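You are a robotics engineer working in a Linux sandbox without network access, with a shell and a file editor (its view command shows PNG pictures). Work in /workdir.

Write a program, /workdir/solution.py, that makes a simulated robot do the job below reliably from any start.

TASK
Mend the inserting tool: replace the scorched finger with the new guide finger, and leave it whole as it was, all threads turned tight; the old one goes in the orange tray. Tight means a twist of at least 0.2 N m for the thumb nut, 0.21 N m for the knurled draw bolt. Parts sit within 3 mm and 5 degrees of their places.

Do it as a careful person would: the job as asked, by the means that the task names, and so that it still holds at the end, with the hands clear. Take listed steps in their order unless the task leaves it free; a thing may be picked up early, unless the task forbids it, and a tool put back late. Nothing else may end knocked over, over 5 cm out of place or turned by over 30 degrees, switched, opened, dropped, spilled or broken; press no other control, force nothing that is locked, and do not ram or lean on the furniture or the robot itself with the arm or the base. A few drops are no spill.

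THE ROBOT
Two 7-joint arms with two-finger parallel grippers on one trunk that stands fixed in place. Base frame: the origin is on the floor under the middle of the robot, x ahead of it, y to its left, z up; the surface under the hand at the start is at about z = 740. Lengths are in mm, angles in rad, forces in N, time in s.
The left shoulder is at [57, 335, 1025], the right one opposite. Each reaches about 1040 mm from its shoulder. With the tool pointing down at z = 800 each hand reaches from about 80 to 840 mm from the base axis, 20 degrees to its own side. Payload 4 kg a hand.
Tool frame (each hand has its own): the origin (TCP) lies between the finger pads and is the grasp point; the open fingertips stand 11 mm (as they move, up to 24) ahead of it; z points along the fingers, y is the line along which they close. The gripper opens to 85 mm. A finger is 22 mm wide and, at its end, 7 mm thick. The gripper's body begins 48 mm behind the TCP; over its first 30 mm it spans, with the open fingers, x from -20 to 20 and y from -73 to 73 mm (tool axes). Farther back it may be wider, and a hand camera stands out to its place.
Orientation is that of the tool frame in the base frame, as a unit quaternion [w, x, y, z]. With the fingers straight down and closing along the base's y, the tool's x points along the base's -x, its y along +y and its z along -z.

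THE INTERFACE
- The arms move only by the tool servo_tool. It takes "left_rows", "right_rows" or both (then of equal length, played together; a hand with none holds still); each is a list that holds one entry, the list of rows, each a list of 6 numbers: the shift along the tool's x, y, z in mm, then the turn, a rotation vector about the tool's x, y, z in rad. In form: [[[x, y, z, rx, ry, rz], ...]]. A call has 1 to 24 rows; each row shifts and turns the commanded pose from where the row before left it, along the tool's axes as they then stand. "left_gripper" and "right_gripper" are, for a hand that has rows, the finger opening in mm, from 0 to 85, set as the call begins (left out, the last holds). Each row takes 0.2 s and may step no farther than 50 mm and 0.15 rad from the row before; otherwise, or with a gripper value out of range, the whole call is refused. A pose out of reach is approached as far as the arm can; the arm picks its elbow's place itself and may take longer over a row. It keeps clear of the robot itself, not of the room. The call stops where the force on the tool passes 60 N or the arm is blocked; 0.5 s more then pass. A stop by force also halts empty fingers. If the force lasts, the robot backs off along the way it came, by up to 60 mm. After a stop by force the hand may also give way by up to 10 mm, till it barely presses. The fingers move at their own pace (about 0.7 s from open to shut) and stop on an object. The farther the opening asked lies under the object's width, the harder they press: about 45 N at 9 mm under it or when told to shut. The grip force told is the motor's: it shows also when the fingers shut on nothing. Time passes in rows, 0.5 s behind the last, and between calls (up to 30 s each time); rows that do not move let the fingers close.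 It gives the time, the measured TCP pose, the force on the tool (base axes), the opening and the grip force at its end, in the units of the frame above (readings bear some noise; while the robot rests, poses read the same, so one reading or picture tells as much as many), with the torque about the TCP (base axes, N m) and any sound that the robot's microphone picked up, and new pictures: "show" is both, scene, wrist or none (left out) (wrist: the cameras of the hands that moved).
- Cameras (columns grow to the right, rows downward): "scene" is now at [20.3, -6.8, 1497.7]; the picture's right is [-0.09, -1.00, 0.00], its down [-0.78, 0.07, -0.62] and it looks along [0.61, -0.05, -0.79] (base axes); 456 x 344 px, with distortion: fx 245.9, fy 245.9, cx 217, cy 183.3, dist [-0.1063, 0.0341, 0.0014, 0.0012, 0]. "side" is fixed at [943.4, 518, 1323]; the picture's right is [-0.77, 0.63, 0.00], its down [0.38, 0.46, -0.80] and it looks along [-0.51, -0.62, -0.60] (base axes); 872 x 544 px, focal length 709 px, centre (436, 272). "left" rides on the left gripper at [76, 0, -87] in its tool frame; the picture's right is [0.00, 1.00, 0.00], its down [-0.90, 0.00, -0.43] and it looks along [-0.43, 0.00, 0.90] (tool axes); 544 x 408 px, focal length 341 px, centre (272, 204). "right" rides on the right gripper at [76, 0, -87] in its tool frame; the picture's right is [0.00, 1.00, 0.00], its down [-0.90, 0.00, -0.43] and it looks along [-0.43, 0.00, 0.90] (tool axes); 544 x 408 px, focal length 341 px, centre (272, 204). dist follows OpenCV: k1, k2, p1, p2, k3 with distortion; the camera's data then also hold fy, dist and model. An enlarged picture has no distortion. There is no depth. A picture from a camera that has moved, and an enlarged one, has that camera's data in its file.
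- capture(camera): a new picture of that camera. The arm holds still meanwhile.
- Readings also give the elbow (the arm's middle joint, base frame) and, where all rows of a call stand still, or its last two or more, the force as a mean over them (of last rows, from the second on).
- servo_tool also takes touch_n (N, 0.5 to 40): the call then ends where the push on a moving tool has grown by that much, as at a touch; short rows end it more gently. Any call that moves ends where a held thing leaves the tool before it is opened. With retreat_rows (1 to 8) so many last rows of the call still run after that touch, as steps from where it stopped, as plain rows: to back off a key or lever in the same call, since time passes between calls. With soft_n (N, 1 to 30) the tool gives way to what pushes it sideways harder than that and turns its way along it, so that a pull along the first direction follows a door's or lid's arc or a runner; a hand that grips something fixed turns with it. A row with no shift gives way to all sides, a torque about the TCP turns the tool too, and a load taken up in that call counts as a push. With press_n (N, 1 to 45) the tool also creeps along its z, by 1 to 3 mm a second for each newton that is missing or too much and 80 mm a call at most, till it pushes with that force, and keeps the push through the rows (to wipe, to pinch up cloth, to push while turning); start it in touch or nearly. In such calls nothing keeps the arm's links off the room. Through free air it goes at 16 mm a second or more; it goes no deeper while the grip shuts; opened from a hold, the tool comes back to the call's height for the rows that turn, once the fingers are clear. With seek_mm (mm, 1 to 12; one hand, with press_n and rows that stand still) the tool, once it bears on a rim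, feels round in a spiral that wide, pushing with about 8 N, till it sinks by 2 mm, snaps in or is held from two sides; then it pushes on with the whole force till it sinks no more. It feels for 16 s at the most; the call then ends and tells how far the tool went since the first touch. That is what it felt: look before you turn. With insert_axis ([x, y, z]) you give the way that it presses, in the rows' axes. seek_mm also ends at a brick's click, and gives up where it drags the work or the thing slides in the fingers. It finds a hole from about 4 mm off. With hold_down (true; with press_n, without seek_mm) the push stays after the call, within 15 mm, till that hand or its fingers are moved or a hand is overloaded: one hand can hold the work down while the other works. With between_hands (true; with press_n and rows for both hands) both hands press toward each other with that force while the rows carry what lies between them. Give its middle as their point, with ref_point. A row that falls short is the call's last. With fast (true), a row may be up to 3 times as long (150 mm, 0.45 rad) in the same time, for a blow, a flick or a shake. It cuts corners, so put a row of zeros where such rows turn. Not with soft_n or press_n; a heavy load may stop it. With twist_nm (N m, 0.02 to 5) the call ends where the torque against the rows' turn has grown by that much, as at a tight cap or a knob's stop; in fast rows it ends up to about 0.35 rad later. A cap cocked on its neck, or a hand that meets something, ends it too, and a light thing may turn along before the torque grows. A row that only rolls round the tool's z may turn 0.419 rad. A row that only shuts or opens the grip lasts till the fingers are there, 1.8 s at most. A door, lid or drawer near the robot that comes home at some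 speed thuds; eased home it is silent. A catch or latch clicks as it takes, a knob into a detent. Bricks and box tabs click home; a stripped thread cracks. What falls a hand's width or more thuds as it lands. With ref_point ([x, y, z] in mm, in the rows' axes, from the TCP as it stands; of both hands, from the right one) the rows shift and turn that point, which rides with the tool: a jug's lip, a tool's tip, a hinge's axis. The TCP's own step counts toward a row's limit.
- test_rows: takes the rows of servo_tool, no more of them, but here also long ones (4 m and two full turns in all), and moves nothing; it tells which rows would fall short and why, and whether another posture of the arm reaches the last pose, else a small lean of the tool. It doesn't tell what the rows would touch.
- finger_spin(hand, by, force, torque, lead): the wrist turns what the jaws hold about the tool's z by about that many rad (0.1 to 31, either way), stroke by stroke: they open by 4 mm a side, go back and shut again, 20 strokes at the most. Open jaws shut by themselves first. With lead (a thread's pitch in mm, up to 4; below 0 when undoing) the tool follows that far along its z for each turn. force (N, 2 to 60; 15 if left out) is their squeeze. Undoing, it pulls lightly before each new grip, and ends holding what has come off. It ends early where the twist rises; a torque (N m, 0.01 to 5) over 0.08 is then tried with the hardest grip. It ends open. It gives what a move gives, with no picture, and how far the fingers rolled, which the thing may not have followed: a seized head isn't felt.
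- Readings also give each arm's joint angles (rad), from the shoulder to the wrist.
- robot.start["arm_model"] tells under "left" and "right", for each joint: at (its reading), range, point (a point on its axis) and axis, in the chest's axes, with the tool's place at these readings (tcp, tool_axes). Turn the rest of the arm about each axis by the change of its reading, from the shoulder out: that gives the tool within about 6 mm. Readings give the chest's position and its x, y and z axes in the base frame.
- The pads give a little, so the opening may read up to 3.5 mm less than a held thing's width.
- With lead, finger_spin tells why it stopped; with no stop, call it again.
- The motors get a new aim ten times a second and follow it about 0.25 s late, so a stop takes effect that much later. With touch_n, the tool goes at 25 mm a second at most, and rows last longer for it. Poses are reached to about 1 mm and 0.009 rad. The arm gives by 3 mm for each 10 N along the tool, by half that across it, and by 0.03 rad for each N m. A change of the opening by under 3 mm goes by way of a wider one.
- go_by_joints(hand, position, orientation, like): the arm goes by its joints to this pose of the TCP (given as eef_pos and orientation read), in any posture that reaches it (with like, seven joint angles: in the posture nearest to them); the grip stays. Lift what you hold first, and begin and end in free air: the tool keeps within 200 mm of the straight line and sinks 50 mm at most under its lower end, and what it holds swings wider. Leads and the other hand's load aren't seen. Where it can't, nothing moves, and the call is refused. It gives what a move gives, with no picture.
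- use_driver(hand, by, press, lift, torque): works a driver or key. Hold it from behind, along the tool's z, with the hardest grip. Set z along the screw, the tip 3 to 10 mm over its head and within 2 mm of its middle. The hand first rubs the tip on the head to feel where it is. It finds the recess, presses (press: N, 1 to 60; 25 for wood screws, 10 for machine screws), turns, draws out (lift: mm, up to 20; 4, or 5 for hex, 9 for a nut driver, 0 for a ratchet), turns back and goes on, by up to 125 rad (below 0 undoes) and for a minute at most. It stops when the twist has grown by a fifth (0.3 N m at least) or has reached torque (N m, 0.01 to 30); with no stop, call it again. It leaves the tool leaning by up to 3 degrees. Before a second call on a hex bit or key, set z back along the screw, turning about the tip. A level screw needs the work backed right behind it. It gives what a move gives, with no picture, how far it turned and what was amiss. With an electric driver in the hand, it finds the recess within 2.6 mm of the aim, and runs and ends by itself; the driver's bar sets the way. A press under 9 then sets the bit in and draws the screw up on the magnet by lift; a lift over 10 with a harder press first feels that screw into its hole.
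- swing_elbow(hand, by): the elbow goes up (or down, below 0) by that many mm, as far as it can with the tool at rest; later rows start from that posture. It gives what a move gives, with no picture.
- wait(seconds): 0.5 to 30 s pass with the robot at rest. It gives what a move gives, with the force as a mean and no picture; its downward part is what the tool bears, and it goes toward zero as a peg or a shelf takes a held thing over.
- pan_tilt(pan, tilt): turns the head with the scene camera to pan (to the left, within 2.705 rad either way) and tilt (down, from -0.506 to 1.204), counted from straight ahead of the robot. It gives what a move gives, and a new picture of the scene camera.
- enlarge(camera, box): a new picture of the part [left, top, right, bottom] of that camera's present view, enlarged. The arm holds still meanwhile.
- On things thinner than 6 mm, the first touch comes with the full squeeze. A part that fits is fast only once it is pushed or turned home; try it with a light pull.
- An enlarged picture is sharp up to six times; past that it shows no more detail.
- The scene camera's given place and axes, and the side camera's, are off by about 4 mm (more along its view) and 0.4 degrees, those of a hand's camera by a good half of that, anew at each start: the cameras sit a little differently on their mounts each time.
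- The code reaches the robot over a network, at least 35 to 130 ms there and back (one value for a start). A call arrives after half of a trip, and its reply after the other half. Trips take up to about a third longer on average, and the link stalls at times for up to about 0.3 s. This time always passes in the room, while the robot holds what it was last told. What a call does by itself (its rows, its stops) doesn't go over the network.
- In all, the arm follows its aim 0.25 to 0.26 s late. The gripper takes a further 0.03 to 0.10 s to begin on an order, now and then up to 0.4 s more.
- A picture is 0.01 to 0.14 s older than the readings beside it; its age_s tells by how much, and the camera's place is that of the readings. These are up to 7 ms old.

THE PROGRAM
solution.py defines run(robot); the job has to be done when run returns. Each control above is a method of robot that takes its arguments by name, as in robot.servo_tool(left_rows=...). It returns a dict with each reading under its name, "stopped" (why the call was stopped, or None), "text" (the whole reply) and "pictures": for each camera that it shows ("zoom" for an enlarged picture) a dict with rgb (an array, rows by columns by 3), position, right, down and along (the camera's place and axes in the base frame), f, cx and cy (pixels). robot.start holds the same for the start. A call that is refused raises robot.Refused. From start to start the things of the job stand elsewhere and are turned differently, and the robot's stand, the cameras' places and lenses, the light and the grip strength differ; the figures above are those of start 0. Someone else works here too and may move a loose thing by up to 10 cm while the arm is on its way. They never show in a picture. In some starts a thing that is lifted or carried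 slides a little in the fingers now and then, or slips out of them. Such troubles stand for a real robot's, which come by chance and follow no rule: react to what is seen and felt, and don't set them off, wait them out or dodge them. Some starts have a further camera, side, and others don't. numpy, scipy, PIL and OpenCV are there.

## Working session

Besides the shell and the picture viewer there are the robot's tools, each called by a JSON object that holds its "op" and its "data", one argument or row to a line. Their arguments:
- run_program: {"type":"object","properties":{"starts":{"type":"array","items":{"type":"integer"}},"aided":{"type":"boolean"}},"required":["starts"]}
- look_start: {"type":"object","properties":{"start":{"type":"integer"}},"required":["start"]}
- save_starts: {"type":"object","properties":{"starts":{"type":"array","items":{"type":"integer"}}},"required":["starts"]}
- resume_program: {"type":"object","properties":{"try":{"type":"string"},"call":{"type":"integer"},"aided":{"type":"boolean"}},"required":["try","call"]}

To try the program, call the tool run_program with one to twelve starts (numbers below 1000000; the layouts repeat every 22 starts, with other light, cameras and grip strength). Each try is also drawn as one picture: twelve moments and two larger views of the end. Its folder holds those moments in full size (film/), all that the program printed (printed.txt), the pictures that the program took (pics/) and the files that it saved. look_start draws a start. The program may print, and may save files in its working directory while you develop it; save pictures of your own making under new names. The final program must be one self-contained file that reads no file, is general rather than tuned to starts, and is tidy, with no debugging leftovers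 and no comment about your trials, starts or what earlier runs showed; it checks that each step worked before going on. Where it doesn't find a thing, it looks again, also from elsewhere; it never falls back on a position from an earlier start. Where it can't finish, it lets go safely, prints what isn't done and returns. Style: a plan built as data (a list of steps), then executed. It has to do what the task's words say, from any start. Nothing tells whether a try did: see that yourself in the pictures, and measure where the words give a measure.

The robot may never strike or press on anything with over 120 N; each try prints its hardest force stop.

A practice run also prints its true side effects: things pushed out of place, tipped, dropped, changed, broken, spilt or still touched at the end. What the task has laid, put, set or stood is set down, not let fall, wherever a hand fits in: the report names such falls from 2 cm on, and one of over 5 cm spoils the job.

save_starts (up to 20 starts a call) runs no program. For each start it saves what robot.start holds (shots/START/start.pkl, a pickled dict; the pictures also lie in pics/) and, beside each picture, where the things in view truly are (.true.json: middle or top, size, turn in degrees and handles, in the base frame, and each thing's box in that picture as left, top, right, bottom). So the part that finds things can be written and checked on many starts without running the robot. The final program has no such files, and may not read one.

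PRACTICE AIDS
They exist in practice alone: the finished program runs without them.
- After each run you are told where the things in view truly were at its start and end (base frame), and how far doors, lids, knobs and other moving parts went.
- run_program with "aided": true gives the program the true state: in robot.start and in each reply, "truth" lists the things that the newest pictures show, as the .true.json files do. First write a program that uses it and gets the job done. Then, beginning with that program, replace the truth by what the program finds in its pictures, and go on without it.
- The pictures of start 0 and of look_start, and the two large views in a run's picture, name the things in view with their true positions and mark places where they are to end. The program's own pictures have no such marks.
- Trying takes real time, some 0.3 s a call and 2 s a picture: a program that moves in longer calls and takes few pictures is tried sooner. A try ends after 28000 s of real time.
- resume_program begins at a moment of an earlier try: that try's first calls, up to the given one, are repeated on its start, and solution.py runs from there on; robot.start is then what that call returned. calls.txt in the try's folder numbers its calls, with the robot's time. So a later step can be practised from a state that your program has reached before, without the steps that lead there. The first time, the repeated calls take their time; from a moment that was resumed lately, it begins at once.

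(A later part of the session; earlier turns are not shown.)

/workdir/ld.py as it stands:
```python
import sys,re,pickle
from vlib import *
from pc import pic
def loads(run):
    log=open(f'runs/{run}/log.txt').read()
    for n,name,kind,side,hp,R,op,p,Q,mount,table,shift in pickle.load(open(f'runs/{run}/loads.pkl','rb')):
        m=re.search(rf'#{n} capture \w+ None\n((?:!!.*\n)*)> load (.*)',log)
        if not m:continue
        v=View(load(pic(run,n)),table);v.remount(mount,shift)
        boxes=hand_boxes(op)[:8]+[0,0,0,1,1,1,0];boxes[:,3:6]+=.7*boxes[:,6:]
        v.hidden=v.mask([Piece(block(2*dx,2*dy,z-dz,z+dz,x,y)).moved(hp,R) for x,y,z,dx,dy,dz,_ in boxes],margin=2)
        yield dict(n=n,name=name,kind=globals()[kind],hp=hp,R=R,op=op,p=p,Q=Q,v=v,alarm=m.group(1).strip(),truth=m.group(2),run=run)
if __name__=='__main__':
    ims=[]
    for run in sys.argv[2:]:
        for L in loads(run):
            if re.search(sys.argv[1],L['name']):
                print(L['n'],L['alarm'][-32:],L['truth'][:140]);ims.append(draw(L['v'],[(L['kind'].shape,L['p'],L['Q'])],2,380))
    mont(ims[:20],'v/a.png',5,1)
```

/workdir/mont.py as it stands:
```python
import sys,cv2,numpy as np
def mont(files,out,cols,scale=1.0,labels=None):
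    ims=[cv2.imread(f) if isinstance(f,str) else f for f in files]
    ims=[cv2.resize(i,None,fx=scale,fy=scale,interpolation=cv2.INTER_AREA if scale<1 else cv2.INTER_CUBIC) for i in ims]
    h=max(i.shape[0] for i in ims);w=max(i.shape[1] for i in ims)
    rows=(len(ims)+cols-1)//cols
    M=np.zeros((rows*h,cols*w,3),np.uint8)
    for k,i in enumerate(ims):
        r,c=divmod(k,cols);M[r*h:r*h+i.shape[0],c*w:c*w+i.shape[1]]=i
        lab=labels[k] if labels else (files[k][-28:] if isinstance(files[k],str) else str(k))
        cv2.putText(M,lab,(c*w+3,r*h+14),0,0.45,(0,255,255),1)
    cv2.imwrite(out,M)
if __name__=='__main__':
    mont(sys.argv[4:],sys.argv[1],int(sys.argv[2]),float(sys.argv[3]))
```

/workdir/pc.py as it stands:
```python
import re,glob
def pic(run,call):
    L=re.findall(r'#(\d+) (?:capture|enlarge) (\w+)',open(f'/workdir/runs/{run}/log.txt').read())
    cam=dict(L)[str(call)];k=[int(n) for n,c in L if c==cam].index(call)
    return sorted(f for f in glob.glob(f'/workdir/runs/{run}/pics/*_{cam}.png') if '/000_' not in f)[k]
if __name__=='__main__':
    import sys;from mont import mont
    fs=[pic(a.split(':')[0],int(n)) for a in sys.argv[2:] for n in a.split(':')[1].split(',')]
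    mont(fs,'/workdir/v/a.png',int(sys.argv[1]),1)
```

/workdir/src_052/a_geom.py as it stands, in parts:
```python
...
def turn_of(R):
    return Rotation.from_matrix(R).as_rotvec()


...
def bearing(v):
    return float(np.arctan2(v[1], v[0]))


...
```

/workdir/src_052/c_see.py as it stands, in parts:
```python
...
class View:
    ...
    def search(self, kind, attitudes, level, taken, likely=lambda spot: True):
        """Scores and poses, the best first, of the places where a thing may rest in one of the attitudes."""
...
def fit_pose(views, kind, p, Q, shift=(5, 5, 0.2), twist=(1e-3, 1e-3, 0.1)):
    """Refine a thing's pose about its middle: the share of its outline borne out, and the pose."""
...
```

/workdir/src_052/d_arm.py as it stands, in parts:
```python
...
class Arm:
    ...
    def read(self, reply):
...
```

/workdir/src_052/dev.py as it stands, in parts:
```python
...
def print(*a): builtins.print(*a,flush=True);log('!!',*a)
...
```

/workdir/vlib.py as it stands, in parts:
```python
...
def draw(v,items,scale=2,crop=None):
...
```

```bash
cd /workdir && cat vlib.py | head -40; cat > t14.py <<'E'
import sys,re,glob
from ld import *
np.set_printoptions(precision=1,suppress=True,linewidth=200)
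runs=sorted(d[5:-10] for a in sys.argv[2:] for d in glob.glob(f'runs/{a}*/loads.pkl'))
ims=[]
for r in runs:
    try:LL=list(loads(r))
    except Exception as e:print(r,e);continue
    for L in LL:
        if not re.search(sys.argv[1],L['name']):continue
        k=L['kind'];s,p,Q=fit_pose([L['v']],k,L['p'],L['Q'],(3,3,3),(.06,.06,.06))
        m=re.search(r'\[([^]]*)\].*yaw (\S+) \(belief (\S+)\) tilt (\d+)',L['truth'])
        d=p+Q@k.middle-L['p']-L['Q']@k.middle
        print(r[:3],r[9:],L['n'],f'{s:.2f}','fit',d,np.degrees(turn_of(Q@L['Q'].T)),'| true',m and (np.array(m[1].split(),float),round((float(m[2])-np.degrees(bearing(L['Q'][:,0]))+90)%180-90,1),m[4]),'z',round(L['p'][2]))
        ims.append(draw(L['v'],[(k.shape,p,Q)],1,0) if 0 else None)
E
python3 t14.py ring 033 035 036 053 2>&1 | sed -e 's/array//g' -e 's/np.float64//g' | cut -c1-150
```

```text
import json,glob,sys,os,time
for _f in('a_geom','b_parts','c_see'):exec(open(f'/workdir/src/{_f}.py').read())
from mont import mont
np.set_printoptions(precision=2,suppress=True,linewidth=200)
def load(f):
    d=json.load(open(f[:-4]+'.json'));d['rgb']=cv2.imread(f)[:,:,::-1].copy()
    for k in('position','right','down','along'):d[k]=np.array(d[k])
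    return d
def hide_hand(v,opening=85):
    o,A=v.given;cam=np.array([[0,1,0],[-.902,0,-.431],[-.431,0,.902]]).T;R=A@cam.T;p=o-R@[76,0,-87]
    P=[Piece(block(*2*(b[3:5]+b[6]),-b[5]-b[6],b[5]+b[6])+b[:3]).moved(p,R) for b in hand_boxes(opening)[:8]]
    v.hidden=v.mask(P,3);return v
def draw(v,items,scale=2,crop=None):
    im=cv2.resize((v.rgb[:,:,::-1]*255*np.where(v.hidden,0.6,1)[...,None]+v.hidden[...,None]*np.array([60,0,0])).clip(0,255).astype(np.uint8),None,fx=scale,fy=scale,interpolation=cv2.INTER_CUBIC)
    allp=[]
    for shape,p,Q in items:
        pts,n=v.outline(shape,p,Q);px=(v.pixel(pts@Q.T+p)+0.5)*scale-0.5;allp.append(px)
        for q in px: cv2.circle(im,(int(round(q[0])),int(round(q[1]))),1 if scale>2 else 0,(0,255,0),-1)
    if crop and len(np.concatenate(allp)):
        c=np.concatenate(allp);c=((c.min(0)+c.max(0))/2).astype(int)
        im=cv2.getRectSubPix(im,(crop,crop),(float(c[0]),float(c[1])))
    return im
def truth(s,name):
    o=[]
    for f in glob.glob(f'/workdir/shots/{s%22}/pics/*.true.json'):
        o+=[t for t in json.load(open(f))['things'] if name in t['name'] and 'centre' in t]
    return o
033 52 276 0.56 fit [ 0.1  0.7 -0.9] [ 0.1  0.2 -0.1] | true (([-0.5,  1.1,  1.2]), (-0.8), '1') z 773
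033 52 328 0.60 fit [-0.4  0.1 -0.5] [0.6 0.2 0.3] | true (([-1.7,  0.1,  1.5]), (0.5), '0') z 864
033 59 219 0.63 fit [-0.6  0.2 -4.9] [ 0.8  0.2 -3.6] | true (([-0. ,  0.1, -2.4]), (-2.9), '1') z 773
033 59 292 0.60 fit [-0.6 -0.4 -0.8] [ 0.3  0.  -0.1] | true (([-0.3, -1. ,  1.2]), (0.2), '0') z 863
033 59 296 0.41 fit [-0.7 -0.5 -0.6] [-0.6  0.2 -0.4] | true (([-0.2, -0.7,  1.6]), (0.2), '1') z 793
033 61 218 0.62 fit [-1.9 -0.5 -0.5] [-0.1  0.6  0.4] | true (([-1.2, -0. ,  0.6]), (0.3), '0') z 774
033 61 273 0.61 fit [-1.1 -1.4 -0.5] [0.5 0.3 0.3] | true (([-0. , -1.2,  1.2]), (0.5), '0') z 865
033 61 276 0.38 fit [-1.  -1.  -0.8] [0.7 0.2 0.1] | true (([-0. , -1. ,  0.6]), (-0.1), '0') z 795
033 65 214 0.55 fit [-1.1  0.9 -0.4] [ 0.1  0.4 -0. ] | true (([-0.1,  0.3,  2.3]), (-0.1), '0') z 772
033 65 299 0.56 fit [-0.1  1.2 -0.1] [ 0.5  0.8 -0.2] | true (([0.8, 0.3, 1.8]), (0.1), '0') z 865
035 72 206 0.53 fit [-0.8  0.1 -0.3] [0.1 0.2 0.1] | true (([ 0.1, -0.1,  0.9]), (0.2), '0') z 773
035 72 260 0.55 fit [-0.7 -0.7 -0.8] [0.1 0.1 0.1] | true (([-0.4, -0.8,  0.8]), (0.8), '0') z 864
035 72 264 0.30 fit [-0.4 -1.2 -0.1] [0.7 0.9 0.1] | true (([-0.3, -1. ,  1.2]), (0.3), '0') z 784
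035 73 221 0.65 fit [-2.1 -1.2 -0.2] [-0.3  0.4  0.3] | true (([-0.8, -0.8,  1. ]), (0.1), '0') z 775
035 73 291 0.62 fit [-0.9 -2.2 -0.4] [ 0.4 -0.  -0.4] | true (([-0.4, -2.1,  0.7]), (-0.3), '0') z 867
035 73 295 0.39 fit [-0.9 -2.3  0.2] [2.  0.1 0. ] | true (([-0.3, -2. ,  0.7]), (0.2), '1') z 795
035 74 228 0.62 fit [ 0.4  1.1 -0.5] [-0.   0.5 -0.1] | true (([0.3, 2.3, 1.4]), (0.6), '0') z 773
035 74 296 0.58 fit [ 0.1  2.  -0.5] [ 1.3 -0.  -0.4] | true (([-0.5,  2.3,  2.1]), (0.4), '0') z 863
035 75 219 0.61 fit [ 0.7 -0.5 -0.9] [ 0.2 -0.4 -0.1] | true (([-0. ,  0.3,  0.4]), (0.0), '0') z 775
035 75 280 0.60 fit [ 0.9 -0.  -0.8] [ 0.4 -0.5 -0.5] | true (([ 0.9, -0. ,  0.9]), (-0.2), '0') z 865
035 76 232 0.52 fit [-0.3  1.9 -1.4] [ 0.5  0.  -0. ] | true (([0.3, 0.3, 0.5]), (-0.0), '0') z 774
035 76 291 0.50 fit [ 0.2  1.4 -0.9] [-0.6  0.6  0. ] | true (([0.6, 0.9, 1.4]), (0.2), '0') z 865
035 77 216 0.56 fit [-0.7  1.2 -0.5] [ 0.1  0.2 -0.3] | true (([-0.5, -0.2,  0.7]), (0.0), '0') z 774
035 77 287 0.58 fit [ 0.2  0.4 -0.9] [-0.3  0.3 -0.2] | true (([-0.5, -0.1,  0.4]), (-0.0), '0') z 864
035 78 207 0.55 fit [-0.6  0.3 -0.3] [ 0.2  0.2 -0.3] | true (([-0.1,  0. ,  2.4]), (-0.1), '0') z 774
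035 78 259 0.64 fit [-0.6  0.3 -0.1] [-0.2  0.3  0.2] | true (([-0.3, -0.4,  2.6]), (-0.2), '0') z 863
035 79 203 0.55 fit [ 0.9 -0.2 -0.4] [-0.2 -0.1  0. ] | true (([0.2, 0.8, 1.8]), (0.1), '0') z 774
035 79 278 0.57 fit [ 0.8 -0.7 -1.3] [-0.5  0.1 -0. ] | true (([-0. , -0.2,  1. ]), (0.4), '0') z 865
036 80 213 0.63 fit [ 1.  -0.6 -0.5] [ 0.5 -0.2 -0.1] | true (([0.6, 0.5, 0.5]), (0.3), '0') z 776
036 81 241 0.51 fit [-0.9 -0.3 -0.5] [0.1 0.2 0.4] | true (([0.3, 0.4, 0.9]), (0.7), '0') z 772
036 82 216 0.48 fit [ 0.3 -0.2  0.3] [ 0.8 -0.5  0.1] | true (([-0.1, -0.4,  1.9]), (-0.0), '0') z 773
036 83 217 0.51 fit [-0.2 -0.2  0. ] [ 0.7 -0.6  0.4] | true (([ 0.1, -1. , -1. ]), (-0.2), '0') z 776
036 84 216 0.61 fit [ 0.8 -0.4 -1.1] [ 0.5 -0.4 -0.1] | true (([-0.1, -0.3,  0.9]), (-0.1), '0') z 776
036 85 205 0.63 fit [-0.4  0.4 -0.7] [ 0.6 -0.   0.1] | true (([ 0.1, -0.3,  1.1]), (-0.2), '0') z 775
036 86 209 0.63 fit [-0.6  0.3 -0.2] [ 0.4  0.3 -0.1] | true (([ 0. , -0.1,  1.1]), (-0.2), '0') z 774
036 87 209 0.36 fit [-0.   1.3 -2.2] [ 0.8  0.4 -2.6] | true (([-0.3,  1.3,  0.3]), (-4.6), '0') z 774
036 88 221 0.58 fit [ 0.9 -0.2 -0.7] [0.1 0.7 0.2] | true (([ 0.8, -0.6,  0.8]), (0.0), '0') z 773
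036 89 204 0.57 fit [-1.1  0.4 -0.5] [0.4 0.2 0.3] | true (([ 0.1, -0.1,  1.7]), (-0.1), '0') z 773
036 90 208 0.51 fit [-1.1 -0.1 -0.3] [-0.1  0.3 -0.1] | true (([0.3, 0.6, 1.4]), (-0.6), '0') z 774
036 91 223 0.40 fit [-1.1 -0.5 -0.9] [-0.4  0.5  0.1] | true (([-1.1, -1.5,  1.6]), (-0.2), '0') z 772
053 104 222 0.55 fit [-0.7  0.7 -2.5] [ 0.7 -0.2  2.8] | true (([-0.6, -1.1,  0.1]), (2.2), '0') z 775
053 108 220 0.57 fit [-1.1  0.5 -0.9] [ 0.3  0.4 -0. ] | true (([0.6, 0.1, 0.8]), (0.1), '0') z 774
053 114 215 0.57 fit [-0.1 -0.6 -0.5] [ 0.3 -0.2  0. ] | true (([-0.8,  0.2, -0. ]), (0.0), '0') z 775
053 115 213 0.59 fit [ 0.9 -0.5 -0.9] [ 0.6 -0.1 -0.1] | true (([ 0.8,  0.7, -0.4]), (0.1), '0') z 777
```

```bash
cd /workdir && for k in cap stripper nut "new finger" bolt; do echo "== $k"; python3 t14.py "$k" 035 2>&1 | sed -e 's/array//g' -e 's/np.float64//g' | cut -c1-130 | head -18; done
```

```text
== cap
035 72 75 0.84 fit [-1.   0.6 -0.3] [-0.8  0.6 -0. ] | true (([0.8, 0.5, 1.1]), (0.4), '1') z 774
035 72 452 0.83 fit [-1.1  0.5 -0.5] [-0.1  0.9  0. ] | true (([ 0.6, -0.1,  1. ]), (0.3), '0') z 881
035 73 76 0.86 fit [-0.8 -0.2 -0.3] [0.  0.5 0. ] | true (([-0.3, -0.3,  1.1]), (0.0), '0') z 774
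035 73 501 0.86 fit [-0.9 -0.2 -0.8] [ 0.3  0.7 -0. ] | true (([0.4, 0. , 0.2]), (-0.1), '0') z 882
035 74 78 0.86 fit [ 1.   0.2 -0.3] [-0.5 -0.7 -0. ] | true (([0.5, 1.5, 2.3]), (0.5), '1') z 773
035 74 479 0.80 fit [ 0.2  0.3 -0.2] [-0.3 -0.6  0. ] | true (([-0.7,  1.6,  2. ]), (0.4), '0') z 880
035 75 76 0.76 fit [ 0.1 -0.6 -0.3] [-0.3  1.2 -0. ] | true (([0.1, 0. , 0.9]), (-0.3), '1') z 774
035 75 472 0.79 fit [ 0.   0.2 -1. ] [ 0.9 -0.2 -0. ] | true (([-0.1,  1.3,  1. ]), (-0.1), '0') z 880
035 76 83 0.78 fit [ 0.4  0.5 -0.1] [ 1.1  0.9 -0. ] | true (([ 0.3, -0.4,  1.5]), (-0.0), '1') z 774
035 76 482 0.78 fit [ 0.1  0.1 -1. ] [ 0.9  0.3 -0. ] | true (([-0. , -1.3,  1. ]), (-0.1), '0') z 880
035 77 76 0.77 fit [ 0.5  1.  -0.6] [ 1.  -0.1 -0. ] | true (([ 0.1, -0.2,  0.4]), (0.0), '0') z 775
035 77 493 0.77 fit [ 1.2  0.3 -0.1] [-1.3  0.3 -0. ] | true (([ 0.5, -1.1,  0.8]), (-0.0), '0') z 881
035 78 74 0.83 fit [-0.1 -0.1 -0.2] [-0.1  1.   0. ] | true (([ 0.8, -0.8,  2.3]), (0.2), '1') z 773
035 78 462 0.83 fit [-0.6  0.4 -0.9] [ 0.4  0.7 -0. ] | true (([-0.2,  0.2,  1.4]), (-0.1), '0') z 880
035 79 72 0.79 fit [-0.6 -0.3 -0.5] [-0.1  1.  -0. ] | true (([-0.9,  0.2,  1.4]), (-0.0), '0') z 774
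035 79 465 0.76 fit [-0.4 -1.  -1. ] [ 0.2  1.2 -0. ] | true (([-0.5, -0.1,  1.7]), (0.1), '0') z 881
== stripper
035 72 87 0.62 fit [-0.2 -0.4  1.3] [ 0.9 -0.3 -0. ] | true (([ 1. , -0. ,  1.7]), (1.4), '1') z 775
035 72 436 0.58 fit [ 0.1 -0.   0.7] [0.4 0.  0. ] | true (([ 0.8, -0.3,  0.4]), (1.0), '0') z 865
035 73 90 0.65 fit [-0.5 -1.   2.7] [0.9 0.3 0. ] | true (([ 0.1, -0.2,  1.2]), (0.0), '0') z 774
035 73 483 0.64 fit [-0.3 -0.7  1.7] [ 1.  -0.4  0. ] | true (([0.5, 0.2, 0.7]), (0.1), '1') z 865
035 74 91 0.61 fit [0.2 0.  2.3] [-1.   0.5 -0. ] | true (([-0.2,  1.4,  2.4]), (0.4), '1') z 773
035 74 462 0.66 fit [ 0.1 -0.2  1.6] [0.2 0.1 0. ] | true (([-1.5,  1.6,  2. ]), (0.4), '0') z 864
035 75 92 0.53 fit [ 0.8 -0.8  1.6] [ 0.6  0.8 -0. ] | true (([ 0.1, -0. ,  1.8]), (-1.0), '0') z 776
035 75 455 0.51 fit [ 0.8 -0.8  1.7] [1.2 0.1 0. ] | true (([0.1, 0.8, 1.5]), (-0.9), '1') z 865
035 76 97 0.42 fit [ 0.9 -0.   1.6] [-0.1  1.3 -0. ] | true (([ 0.3, -0.6,  1.5]), (-0.6), '1') z 776
035 76 465 0.46 fit [ 0.3 -0.2  1. ] [ 0.7  0.9 -0. ] | true (([ 0.6, -1. ,  1.2]), (-0.6), '0') z 863
035 77 92 0.57 fit [ 1.7 -0.2  2.3] [ 0.2  1.2 -0. ] | true (([-0.6, -0.1,  0.8]), (-0.1), '1') z 775
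035 77 475 0.52 fit [ 1.4 -0.2  2.9] [ 0.8  1.2 -0. ] | true (([-0.5, -0.2,  0.4]), (-0.1), '0') z 866
035 78 87 0.54 fit [ 1.5 -0.6  1.8] [0.7 0.6 0. ] | true (([ 1.6, -0.8,  1.6]), (-1.0), '0') z 772
035 78 447 0.51 fit [ 0.7 -0.4  1.5] [1.  0.6 0. ] | true (([ 0.8, -0.3,  2.2]), (-1.0), '0') z 863
035 79 83 0.67 fit [1.1 0.4 2.5] [-0.8  1.  -0. ] | true (([-0.3,  0.5,  1.2]), (0.1), '0') z 773
035 79 449 0.63 fit [1.1 0.6 2.8] [-0.7  1.3 -0. ] | true (([-0.7,  0.1,  2.2]), (0.1), '1') z 864
== nut
035 72 141 0.89 fit [-0.4  0.5  0.6] [-0.6 -0.8  0. ] | true (([0. , 0.3, 1. ]), (31.1), '1') z 774
035 72 193 0.97 fit [-1.  -0.2  0.4] [ 0.1 -0.7 -0. ] | true (([-0.5, -0.1,  1.8]), (33.1), '1') z 774
035 72 281 0.79 fit [-0.8  1.5  0.1] [0.9 0.8 0. ] | true (([-0.2,  1.4,  0.4]), (32.9), '0') z 829
035 72 345 0.85 fit [-0.6  1.3  0.2] [-0.1  0.  -0. ] | true (([0.5, 1. , 0.7]), (31.7), '0') z 830
035 73 148 0.86 fit [-0.  -0.3  0.6] [0.5 0.3 0. ] | true (([0. , 0.2, 0.2]), (34.0), '0') z 774
035 73 205 0.92 fit [-0.6  0.1  1.1] [-0.1 -0.   0. ] | true (([-0.3,  0.2,  1.5]), (35.9), '0') z 773
035 73 314 0.89 fit [-1.   0.9  1. ] [0.3 1.1 0. ] | true (([-0.2,  1.2,  0.2]), (35.3), '1') z 829
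035 73 391 0.86 fit [-0.9 -0.8  0.9] [ 0.5  0.5 -0. ] | true (([ 0.6, -0.5,  0.9]), (33.1), '0') z 830
035 74 145 0.93 fit [ 0.4 -0.9  1.5] [-0.6  0.1  0. ] | true (([-0.7,  0.3,  3.3]), (33.1), '1') z 773
035 74 211 0.84 fit [-0.7  0.4  1. ] [ 0.3 -1.2 -0. ] | true (([-1.6,  2.1,  2.6]), (32.5), '0') z 773
035 74 313 0.90 fit [-0.1  1.6  1.1] [0.3 1.5 0. ] | true (([-0.8,  2.8,  2. ]), (32.0), '1') z 827
035 74 380 0.81 fit [-0.1  1.4  0.7] [ 0.2 -0.5 -0. ] | true (([-0.4,  2.7,  2.4]), (32.7), '1') z 828
035 75 150 0.87 fit [ 1.4 -0.7  0.8] [ 0.3 -0.2  0. ] | true (([ 0.6, -0.2,  1.3]), (32.0), '0') z 771
035 75 206 0.92 fit [ 0.3 -0.4  0.5] [-0.7 -2.  -0. ] | true (([0.6, 1. , 1.6]), (74.9), '3') z 776
035 75 298 0.10 fit [-0.3  0.7 -1.3] [-0.3  0.   0. ] | true (([-0.2, -0.2,  5. ]), (75.4), '3') z 828
035 75 366 0.89 fit [ 0.6 -2.   0.2] [ 1.1 -0.3 -0. ] | true (([ 0.8, -1.4,  0.8]), (32.0), '1') z 830
035 76 154 0.79 fit [-1.9  1.1 -0.1] [-0.2 -1.2 -0. ] | true (([-1.2, -0.4,  1.5]), (31.1), '0') z 774
035 76 218 0.85 fit [-1.2  0.3 -0.7] [ 0.6 -2.   0. ] | true (([-0.4, -0.5,  0.3]), (-51.9), '3') z 775
== new finger
035 72 245 0.64 fit [-0.5  0.5 -0.2] [0.8 0.2 0.5] | true (([-0.3, -0.5,  2.4]), (-0.1), '0') z 848
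035 73 271 0.74 fit [0.1 1.3 0.1] [0.3 0.7 0. ] | true (([1.3, 1.1, 1.1]), (-0.3), '0') z 849
035 74 268 0.98 fit [ 0.6 -1.1 -1.1] [ 0.2  0.3 -0. ] | true (([ 1.5, -0.5,  3. ]), (0.1), '0') z 846
035 74 272 0.76 fit [ 0.1 -0.9 -1.7] [-0.4  0.6  0.1] | true (([ 1.3, -0.1,  2.4]), (0.6), '0') z 772
035 75 261 0.93 fit [ 0.4 -1.1 -0.7] [0.4 0.1 0. ] | true (([ 0.7, -0.7,  1.2]), (-0.2), '1') z 847
035 76 275 0.94 fit [-0.8  2.3  0.1] [0.8 0.2 0. ] | true (([-0.3,  0.7,  1.6]), (-0.1), '0') z 848
035 77 258 0.83 fit [ 0.8  0.6 -0.5] [-0.3  0.2  0. ] | true (([-0. ,  1.7,  0.7]), (-0.2), '0') z 849
035 77 261 0.66 fit [ 0.2 -0.   0.2] [-2.8 -1.6  0. ] | true (([-0.7,  1.4,  1.3]), (-0.2), '0') z 773
035 78 245 0.84 fit [-0.5  0.7  0. ] [0.9 0.2 0. ] | true (([-0.3,  0.1,  1.7]), (0.0), '0') z 847
035 79 243 0.77 fit [1.1 0.8 0.8] [ 1.1 -0.3 -0.3] | true (([0.3, 1.1, 1.6]), (0.1), '0') z 848
035 79 246 0.39 fit [0.1 0.7 0.4] [-0.4 -2.2  0.3] | true (([0.1, 1. , 1.5]), (0.1), '0') z 770
== bolt
035 72 61 0.86 fit [-0.5  0.3 -1.3] [-0.2 -0.9  0.3] | true (([0.1, 0.3, 0.1]), (47.7), '83') z 777
035 72 468 0.77 fit [0.4 1.  0.9] [ 0.4 -0.8  0. ] | true (([0.7, 0.9, 1. ]), (-40.9), '0') z 881
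035 73 61 0.85 fit [-0.5 -0.1  1. ] [-0.9 -0.9  0.3] | true (([-0.5,  0.5,  0.9]), (43.3), '83') z 774
035 73 521 0.89 fit [-0.5  0.3 -0.4] [ 0.2 -0.1  0. ] | true (([0.7, 1.1, 0.7]), (-48.2), '0') z 879
035 74 64 0.49 fit [-0.9 -0.8 -4.1] [-3.4 -2.6 -0.7] | true (([ 0.5, -1.6, -1.6]), (-20.8), '83') z 776
035 74 499 0.47 fit [ 0.8 -3.3 -0.7] [-1.1 -0.5 -0. ] | true (([-0.4,  2.5,  0.6]), (-63.9), '1') z 881
035 75 61 0.87 fit [ 0.3  0.5 -0.5] [ 1.3  0.1 -0.7] | true (([0.9, 1.3, 0.8]), (-6.3), '82') z 776
035 75 489 0.82 fit [ 1.5 -0.  -0.4] [ 0.  -1.3 -0. ] | true (([ 0.4, 22. , -7.5]), (-32.9), '1') z 880
035 76 69 0.82 fit [-0.8  0.8 -1.9] [-0.1  0.7  0.2] | true (([ 0.2,  0.6, -1.2]), (79.1), '83') z 776
035 76 502 0.35 fit [ 0.2  1.1 -0.3] [-0.9 -0.8 -0. ] | true (([ 0.9, 10.5,  1.8]), (34.3), '0') z 881
035 76 504 0.87 fit [1.8 7.1 0.9] [ 1.1 -0.5  0.1] | true (([ 1.1,  2.8, 10.6]), (-32.2), '95') z 776
035 76 519 0.46 fit [ 0.   1.5 -1.6] [-0.6 -0.9 -0. ] | true (([ 0.5, -2.6,  1.1]), (34.1), '0') z 882
035 76 521 0.72 fit [-0.2  0.  -1.1] [-0.3  0.3  0.8] | true (([ 1.4,  0.9, -2.3]), (37.0), '79') z 776
035 76 538 0.47 fit [-0.1  1.7 -1.4] [-0.4 -0.2 -0. ] | true (([ 0.4,  1.4, -0.2]), (41.8), '0') z 880
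035 76 542 0.41 fit [ 0.9  0.2 -5.6] [ 0.8 -1.6 -0. ] | true (([ 0.1,  1.6, -0.5]), (41.8), '0') z 851
035 77 63 0.88 fit [ 1.3  0.6 -0.2] [-0.5  0.3  0.6] | true (([ 0.1,  0.6, -0.7]), (-6.2), '83') z 778
035 77 511 0.42 fit [ 0.4 -0.1 -5.3] [ 0.9  0.1 -0. ] | true (([-0. , 21.8, -6.4]), (-25.4), '0') z 883
035 78 61 0.78 fit [ 0.2  1.  -0.8] [-0.   0.6 -0.1] | true (([ 0.8,  1.8, -0.1]), (-7.0), '82') z 775
```

```bash
cd /workdir && grep -c "stops so far" runs/053_start115/log.txt; tail -n 8 runs/053_start115/log.txt | cut -c1-260; grep -h "touch=12" runs/03[3-6]*/log.txt runs/05[013]*/log.txt | grep -c .; grep -h "touch=12" runs/03[3-6]*/log.txt runs/05[013]*/log.txt | grep stopped | cut -c1-150; python3 - <<'E'
import re,difflib
def L(r):
    t=[l.split() for l in open(f'runs/{r}/calls.txt') if l[0].isdigit()]
    T=[0]+[float(x[1]) for x in t]
    return [(int(x[0]),x[3],round(T[i+1]-T[i],1)) for i,x in enumerate(t)]
a,b=L('052_start108'),L('053_start108')
log=open('runs/053_start108/log.txt').read()
side={int(n) for n in re.findall(r'#(\d+) capture side',log)}
b=[x for x in b if x[0] not in side]
print(re.findall(r'=== (\d+) \w+ .* call (\d+)',log))
print('052 captures',[x[0] for x in a if x[1]!='servo_tool'])
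print('053 captures',[x[0] for x in b if x[1]!='servo_tool'])
E
```

```text
7
> choose clamp ring hand->table left exact False gripyaw 180 tilt 0 off [-0.7  0.  22.5] to [453.8  55.3 740.5] yaw 45 tilt 0 posture [22.   1.5  1.9] [253.4   0.7   1.3] 0.0s gaps 10.0 7.8
  #329 [669.5] l rows=3: [705.6  68.3 821.6] lean [-3.2  0.5] y-134 F [ 4.7 -2.1 -4.6] T -0.47 op 58.9 45 j7 1.9 el [ 3 13 -2] [ 439  199 1154] stops so far: 2 stopped in row 3 (left hand): the arm was blocked; the commanded pose is now the measured one
!! While leaving off: the left hand did not get to [704.  69. 873.]: stopped in row 3 (left hand): the arm was blocked; the commanded pose is now the measured one.
  #330 [670.7] l rows=21 touch=3: [705.8  68.7 820. ] lean [-2.7  0.3] y-135 F [ 4.3 -2.3 -4.9] T -0.36 op 58.9 44 j7 1.9 el [ 3 13 -2] [ 439  204 1158] stops so far: 2 stopped in row 3 (left hand): the force on the tool changed by as much as was asked; the co
  #331 [672.6] l rows=1 gripp=70.9: [706.2  68.5 820.2] lean [-2.8  0.2] y-135 F [ 0.1 -0.2 -0.7] T -0.01 op 71.5 0 j7 1.9 el [ 3 13 -2] [ 438  203 1157] stops so far: 2
  #332 [674.0] l rows=3: [705.3  68.2 855.2] lean [-3.2  0.6] y-134 F [ 0.1 -0.8  1. ] T 0.01 op 71.5 0 j7 1.9 el [ 4 13 -2] [ 439  196 1153] stops so far: 2
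  #333 [679.7] l rows=24 gripp=85.0: [ 242.6  552.8 1105.6] lean [-0.5  0.3] y51 F [-0.4  0.  -0.1] T -0.01 op 85.2 0 j7 -0.1 el [-3 -1  5] [  27  329 1444] stops so far: 2
  #334 [680.5] l rows=1 gripp=85.0: [ 245.1  553.8 1104.5] lean [-0.1  0.2] y50 F [-0.4  0.9 -0.5] T 0.01 op 85.2 0 j7 -0.1 el [-3 -1  6] [  28  325 1441] stops so far: 2
3
  #327 [665.5] l rows=11 touch=12: [706.1  67.8 816.7] lean [ 0.2 -0.5] y-135 F [ 4.6 -3.1 -3.5] T -0.08 op 58.9 46 j7 1.9 el [ 3 12 -2] [ 432  209 11
[('0', '0'), ('1', '15'), ('2', '19'), ('3', '53'), ('4', '67'), ('5', '82'), ('6', '96'), ('7', '147'), ('8', '154'), ('9', '204'), ('10', '211'), ('11', '224'), ('12', '228'), ('13', '245'), ('14', '251'), ('15', '280'), ('16', '302'), ('17', '320'), ('18', '364'), ('19', '381'), ('20', '448'), ('21', '458'), ('22', '474'), ('23', '492'), ('24', '512'), ('25', '554'), ('26', '558')]
052 captures [5, 6, 8, 10, 12, 15, 17, 19, 63, 76, 90, 144, 200, 213, 220, 222, 232, 234, 240, 242, 244, 246, 248, 250, 252, 255, 257, 274, 276, 292, 362, 465, 482, 501, 563, 565]
053 captures [5, 6, 8, 10, 12, 15, 17, 19, 63, 78, 92, 150, 207, 220, 226, 228, 239, 241, 247, 249, 251, 253, 255, 257, 259, 262, 264, 282, 284, 304, 366, 460, 476, 494, 556, 558]
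```

View /workdir/runs/052_start108/film.png

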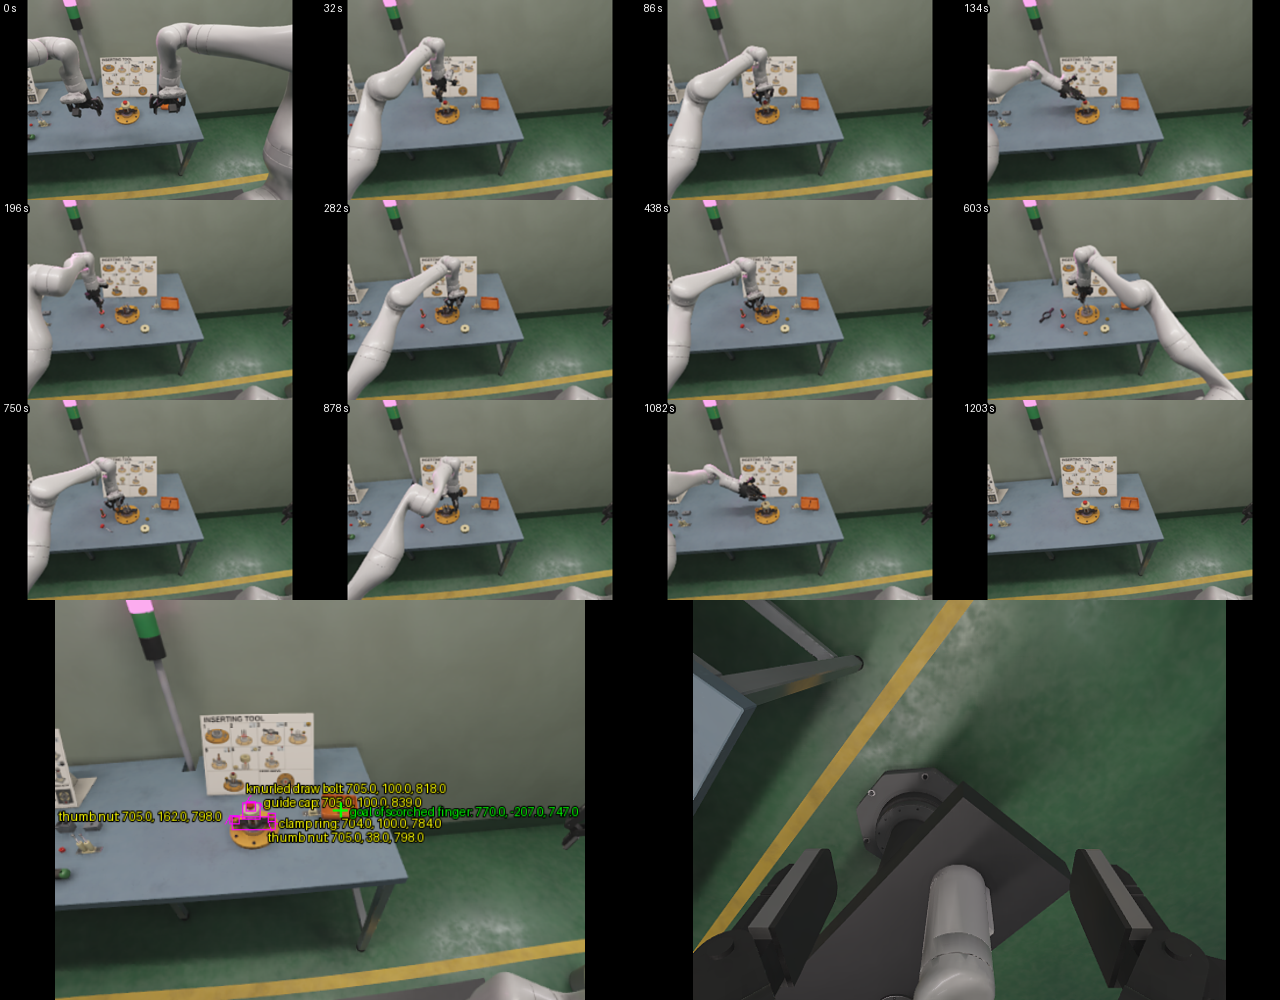

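```bash
cd /workdir && python3 - <<'E'
import re
def L(r):
    t=[l.split() for l in open(f'runs/{r}/calls.txt') if l[0].isdigit()]
    T=[0]+[float(x[1]) for x in t]
    return [(int(x[0]),x[3],round(T[i+1]-T[i],1)) for i,x in enumerate(t)]
a,b=L('052_start108'),L('053_start108')
side={int(n) for n in re.findall(r'#(\d+) capture side',open('runs/053_start108/log.txt').read())}
b=[x for x in b if x[0] not in side]
def seg(a):
    o=[[]]
    for x in a:
        if x[1]!='servo_tool':o.append([f'[{x[0]}]'])
        else:o[-1].append(f'{x[2]:.1f}')
    return o
for s,t in zip(seg(a),seg(b)):
    if len(s)>4:print('A',' '.join(s));print('B',' '.join(t))
E
```

```text
A [19] 3.2 2.0 1.2 5.1 1.0 5.3 1.0 1.0 5.1 1.5 1.0 5.3 1.0 5.1 1.5 1.0 5.5 1.2 5.2 1.4 1.4 5.3 1.0 1.0 5.1 1.2 1.4 5.3 1.2 5.3 1.2 1.0 1.0 1.2 6.9 1.4 1.0 1.0 2.2 1.2 4.2 6.1 1.0
B [19] 3.2 2.2 1.2 5.1 1.0 5.3 1.2 5.2 1.6 0.9 5.4 1.0 5.2 1.5 1.0 5.3 0.9 1.3 5.1 1.3 1.0 5.3 1.2 5.1 1.6 1.0 5.4 1.0 1.2 5.1 1.2 1.5 1.0 1.2 5.5 1.4 2.0 1.2 1.3 4.1 6.2 1.0
A [63] 2.0 1.4 1.0 1.2 1.8 4.0 1.0 2.0 1.0 1.7 2.0 3.5
B [63] 2.0 1.7 1.0 1.3 1.3 3.6 1.0 2.2 1.0 1.0 1.7 2.1 3.4
A [76] 2.1 1.6 1.0 1.2 2.3 1.0 1.0 2.2 1.0 1.0 1.0 3.4 2.9
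B [78] 2.2 1.6 1.0 1.2 2.6 1.0 3.0 0.9 1.0 1.1 3.4 3.0
A [90] 2.0 1.8 1.0 1.2 1.0 4.2 2.2 1.0 5.3 1.0 5.4 1.0 5.3 1.4 1.5 5.5 1.0 1.1 5.3 1.6 1.0 5.5 1.0 0.9 5.3 1.5 1.0 5.4 1.0 5.3 1.6 1.0 5.4 1.0 5.3 1.4 1.2 5.5 1.1 5.4 1.5 1.0 5.5 1.0 5.3 1.2 1.4 5.5 1.0 5.2 1.3 1.2 3.6
B [92] 2.0 1.9 1.0 1.2 0.9 4.2 2.0 1.0 1.0 5.4 1.1 5.5 1.0 1.2 5.2 1.5 1.5 5.5 1.0 1.0 1.0 5.2 1.5 1.0 5.4 1.0 5.2 1.4 1.0 5.4 1.1 1.0 1.2 5.5 1.1 1.5 5.4 1.2 5.3 1.6 1.0 5.6 1.0 5.4 1.4 1.4 5.4 1.0 5.2 1.2 1.5 5.7 1.2 5.2 1.2 1.5 3.6
A [144] 2.0 1.8 1.0 1.2 1.8 5.4 2.2 1.0 1.0 5.2 1.0 5.1 1.0 4.9 1.4 1.0 5.1 1.0 1.2 4.9 1.4 1.1 5.0 1.1 4.9 1.5 1.0 5.0 1.2 4.9 1.4 1.0 5.1 1.0 1.2 4.9 1.4 1.0 5.2 0.9 1.2 4.9 1.4 1.0 5.1 1.2 4.9 1.3 1.0 5.0 1.0 4.9 1.2 1.3 3.7
B [150] 2.1 1.7 0.9 1.3 1.6 5.2 2.0 1.0 5.1 1.0 5.1 1.0 4.9 1.5 1.0 5.1 1.0 4.9 1.4 1.1 5.1 1.0 1.0 4.9 1.6 1.0 5.1 1.0 4.8 1.4 1.0 5.1 1.0 1.0 4.9 1.5 1.0 5.1 1.0 1.0 4.8 1.5 1.0 5.1 1.0 1.0 1.2 4.9 1.5 1.0 5.2 1.2 5.0 1.2 1.2 3.0
A [200] 2.0 1.7 1.1 1.2 1.8 3.9 1.0 2.0 1.2 1.7 3.4 4.2
B [207] 2.0 1.9 1.0 1.4 2.6 5.7 1.0 2.4 1.5 3.4 4.5
A [213] 2.1 2.1 1.0 1.2 0.9 2.4
B [220] 2.0 1.9 0.9 1.4 2.5
A [222] 4.9 1.0 2.0 1.0 1.0 1.2 3.6 1.3 3.4
B [228] 1.2 1.0 2.0 1.0 1.0 1.0 3.4 2.1 3.5
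A [234] 2.0 1.6 1.0 1.2 4.8
B [241] 2.8 1.6 1.0 1.2 2.8
A [257] 2.1 1.0 2.0 1.0 1.0 1.1 3.6 1.1 3.0 1.6 1.0 3.6 2.0 1.0 1.4 5.0
B [264] 2.0 1.0 2.0 1.0 1.2 3.5 1.2 3.0 1.4 1.0 1.3 3.6 2.0 1.0 1.3 5.0
A [276] 1.7 2.2 1.0 1.0 1.7 1.3 1.7 3.4 1.4 3.5 1.8 1.2 1.2 1.9 1.9
B [284] 1.6 2.2 1.1 0.9 1.7 1.2 1.3 3.2 1.4 1.0 3.6 0.8 0.8 1.4 2.1 0.9 2.0 2.7
A [292] 3.0 1.0 2.2 1.0 1.1 1.2 5.4 1.4 1.0 1.9 5.0 1.2 1.4 1.2 5.6 3.0 2.2 1.0 1.7 5.2 1.4 1.0 5.0 1.5 4.9 1.0 5.1 1.0 1.1 4.9 1.0 5.1 1.0 1.2 4.9 1.0 5.1 1.2 4.9 1.0 5.1 1.7 4.9 1.5 5.0 1.5 5.0 1.0 5.1 1.0 2.3 1.3 2.1 1.0 0.8 0.8 1.6 1.0 0.8 0.8 0.8 0.8 0.8 0.8 0.7 2.2 1.2 1.4 2.3
B [304] 2.1 1.0 2.7 1.2 2.0 2.2 4.1 1.4 1.0 1.0 1.6 5.2 1.4 1.0 1.2 5.6 3.7 2.2 1.0 1.5 5.3 1.4 1.0 5.0 1.0 5.0 1.0 5.1 1.0 4.9 1.0 5.1 1.2 5.0 1.4 5.1 1.1 4.9 1.1 5.0 1.8 4.9 1.0 5.1 1.5 5.0 1.0 5.0 1.2 2.3 1.0 2.1 1.0 0.8 0.8 0.8 0.8 1.0 1.3 3.5
A [362] 3.6 1.0 2.2 0.9 1.0 1.2 1.2 5.3 1.4 1.0 1.0 1.0 1.5 5.2 1.6 1.0 1.3 5.6 3.0 2.2 1.8 5.4 1.4 1.0 5.4 1.0 1.2 5.2 1.4 5.5 1.2 5.3 1.0 5.5 1.7 5.3 1.0 5.5 1.5 5.3 1.0 5.5 1.0 5.7 1.4 5.5 1.2 5.2 1.0 5.5 1.0 1.2 3.7 1.0 2.8 1.2 0.8 0.8 0.9 0.8 0.8 0.8 0.8 0.8 0.7 0.8 0.8 0.8 0.8 0.8 1.0 0.8 0.8 0.9 0.8 0.8 0.8 0.8 1.0 2.5 1.0 0.9 0.9 0.8 0.8 0.8 0.8 0.8 1.8 1.4 0.8 2.0 2.2 1.0 0.8 0.9 0.8 0.9 0.8 1.0 1.2 2.2
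B [366] 3.3 2.1 1.1 1.2 1.9 5.4 1.4 1.0 1.0 1.9 5.2 1.7 1.0 1.3 5.7 2.9 2.3 1.2 5.4 1.5 1.2 5.4 1.5 5.3 1.0 5.5 1.0 5.4 1.4 5.4 1.0 1.2 5.2 1.4 5.5 1.2 5.3 1.0 5.4 1.0 1.7 5.3 1.4 5.4 1.9 5.3 1.0 5.5 1.0 4.2 1.0 2.7 1.0 1.0 0.8 0.8 0.8 0.8 0.8 0.8 0.8 0.8 0.7 0.8 0.8 0.8 0.8 0.9 0.8 0.8 0.9 0.8 0.8 0.8 0.8 1.8 2.5 1.2 0.8 1.4 1.3 0.8 1.6 2.2 1.0 1.0 0.8 0.8 0.8 1.0 1.2 2.6
A [465] 3.8 1.0 1.0 2.2 0.9 1.0 1.2 1.2 1.2 2.4 1.4 3.6 1.9 1.0 1.2 2.1
B [460] 3.2 1.0 2.0 1.0 1.0 1.4 1.2 2.6 1.4 3.7 2.2 1.0 1.2 2.1
A [482] 1.6 1.0 2.2 1.0 1.0 1.7 1.2 1.3 2.6 1.4 1.0 1.0 2.0 1.5 3.4 1.5 1.1 2.0
B [476] 1.5 1.0 2.1 1.0 1.0 1.7 1.3 1.4 2.8 1.4 2.0 1.5 3.4 1.9 1.2 2.0
A [501] 4.9 2.0 1.0 1.1 1.5 5.2 1.4 1.0 3.4 1.6 1.4 1.0 2.4 0.8 0.8 1.2 1.5 0.9 1.2 5.5 1.4 2.2 1.0 1.5 5.3 1.4 5.3 1.8 5.2 1.1 1.7 5.3 1.7 5.8 2.0 5.3 1.2 5.2 1.4 5.3 1.0 1.7 5.1 1.0 5.4 0.9 1.7 3.2 1.0 3.1 1.2 0.7 0.9 0.8 0.8 0.7 0.8 0.8 1.4 1.2 1.9
B [494] 4.8 2.0 1.0 1.0 1.2 1.4 5.3 1.4 1.0 3.4 1.6 1.7 1.0 2.4 1.5 1.0 1.2 1.2 5.6 1.6 2.2 1.0 1.8 5.1 1.0 5.2 1.1 5.0 1.6 1.0 5.2 1.2 5.1 1.0 5.5 1.0 1.7 5.1 1.0 5.3 1.7 5.2 0.9 5.4 1.7 3.1 1.0 3.3 1.0 0.8 0.8 0.8 0.8 0.8 0.9 0.8 0.8 1.0 1.2 1.9
```

```bash
cd /workdir && cat > solution.py <<'E'
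def run(robot):
    r = robot.wait(seconds=0.5)
    for t in (robot.start["text"], r["text"]):
        print([l for l in t.split("\n") if "stop" in l or "eef_pos" in l or "_force" in l])
E
```

```text
(no output)
```

{"op": "resume_program", "data": {
  "try": "runs/052_start108",
  "call": 275
}}

```text
start 108: the program ran to its end; ended at 625 s after 1 calls; force stops 0; side effects: none; picture: runs/054_start108/film.png
truly, at the start (base frame, mm): guide finger middle [705.0, 120.0, 797.0], turned 90.0 degrees; guide finger middle [765.0, -110.0, 783.0], turned -90.0 degrees; clamp ring middle [705.0, 100.0, 784.0], turned -90.0 degrees; bronze stripper middle [705.0, 100.0, 814.0], turned -90.0 degrees; guide cap middle [705.0, 100.0, 839.0], turned -90.0 degrees; thumb nut middle [705.0, 162.0, 798.0], turned -90.0 degrees; thumb nut middle [705.0, 38.0, 799.0], turned -90.0 degrees; knurled draw bolt middle [705.0, 100.0, 818.0], turned -90.0 degrees; scorched finger middle [688.0, 110.0, 797.0], turned 150.0 degrees; orange tray top [770.0, -207.0, 747.0], turned 82.0 degrees; orange tray middle [770.0, -208.0, 758.0], turned 82.0 degrees
truly, at the end (base frame, mm): guide finger middle [705.0, 120.0, 797.0], turned 87.0 degrees; guide finger middle [688.0, 110.0, 797.0], turned -30.0 degrees; guide finger middle [688.0, 90.0, 797.0], turned -150.0 degrees; clamp ring middle [726.0, 387.0, 746.0], turned -30.0 degrees; bronze stripper middle [707.0, 266.0, 776.0], turned -89.0 degrees; guide cap middle [568.0, -14.0, 750.0], turned -90.0 degrees; thumb nut middle [545.0, 106.0, 748.0], turned 29.0 degrees; thumb nut middle [645.0, -34.0, 748.0], turned 35.0 degrees; knurled draw bolt middle [589.0, 226.0, 749.0], turned 171.0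 degrees; scorched finger middle [774.0, -211.0, 751.0], turned -155.0 degrees; orange tray top [770.0, -207.0, 747.0], turned 82.0 degrees; terminal lid middle [770.0, 695.0, 751.0], turned -90.0 degrees; inserting tool leaflet middle [982.0, 76.0, 873.0], turned -94.0 degrees; terminal box middle [773.0, 795.0, 759.0], turned -90.0 degrees
['left_eef_pos: [730.6, 385.8, 939.1]', 'left_force: [0.2, 0.3, 0.2]', 'left_grasp_force: 0.1', 'right_eef_pos: [257.3, -562.4, 1101.4]', 'right_force: [-0.1, 0.3, 1.0]', 'right_grasp_force: 0.0']
['left_eef_pos: [730.3, 385.8, 939.2]', 'left_force: [-0.4, -0.7, -0.6]', 'left_grasp_force: 0.0', 'right_eef_pos: [257.3, -562.4, 1101.3]', 'right_force: [0.3, -0.8, 0.4]', 'right_grasp_force: 0.1']
```

{"op": "resume_program", "data": {
  "try": "runs/052_start108",
  "call": 464
}}

```text
start 108: the program ran to its end; ended at 1003 s after 1 calls; force stops 0; side effects: none; picture: runs/055_start108/film.png
truly, at the start (base frame, mm): guide finger middle [705.0, 120.0, 797.0], turned 90.0 degrees; guide finger middle [765.0, -110.0, 783.0], turned -90.0 degrees; clamp ring middle [705.0, 100.0, 784.0], turned -90.0 degrees; bronze stripper middle [705.0, 100.0, 814.0], turned -90.0 degrees; guide cap middle [705.0, 100.0, 839.0], turned -90.0 degrees; thumb nut middle [705.0, 162.0, 798.0], turned -90.0 degrees; thumb nut middle [705.0, 38.0, 799.0], turned -90.0 degrees; knurled draw bolt middle [705.0, 100.0, 818.0], turned -90.0 degrees; scorched finger middle [688.0, 110.0, 797.0], turned 150.0 degrees; orange tray top [770.0, -207.0, 747.0], turned 82.0 degrees; orange tray middle [770.0, -208.0, 758.0], turned 82.0 degrees
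truly, at the end (base frame, mm): guide finger middle [705.0, 79.0, 797.0], turned -90.0 degrees; guide finger middle [723.0, 90.0, 797.0], turned -30.0 degrees; guide finger middle [722.0, 110.0, 797.0], turned 30.0 degrees; guide finger middle [705.0, 120.0, 797.0], turned 87.0 degrees; guide finger middle [687.0, 110.0, 797.0], turned -30.0 degrees; guide finger middle [687.0, 90.0, 797.0], turned -150.0 degrees; clamp ring middle [704.0, 100.0, 784.0], turned -90.0 degrees; bronze stripper middle [707.0, 266.0, 776.0], turned -89.0 degrees; guide cap middle [568.0, -14.0, 750.0], turned -90.0 degrees; thumb nut middle [705.0, 162.0, 798.0], turned 140.0 degrees; thumb nut middle [705.0, 38.0, 798.0], turned 62.0 degrees; knurled draw bolt middle [589.0, 226.0, 749.0], turned 171.0 degrees; scorched finger middle [774.0, -211.0, 751.0], turned -155.0 degrees; orange tray top [770.0, -207.0, 747.0], turned 82.0 degrees; inserting tool leaflet middle [982.0, 76.0, 873.0], turned -94.0 degrees
['left_eef_pos: [701.1, 256.8, 913.8]', 'left_force: [0.2, 0.4, -0.1]', 'left_grasp_force: 0.1', 'right_eef_pos: [257.4, -562.3, 1101.3]', 'right_force: [-0.1, 0.3, 1.0]', 'right_grasp_force: 0.0']
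['left_eef_pos: [701.1, 256.5, 913.4]', 'left_force: [-0.4, -0.7, -0.6]', 'left_grasp_force: 0.0', 'right_eef_pos: [257.3, -562.4, 1101.4]', 'right_force: [0.3, -0.8, 0.4]', 'right_grasp_force: 0.1']
```

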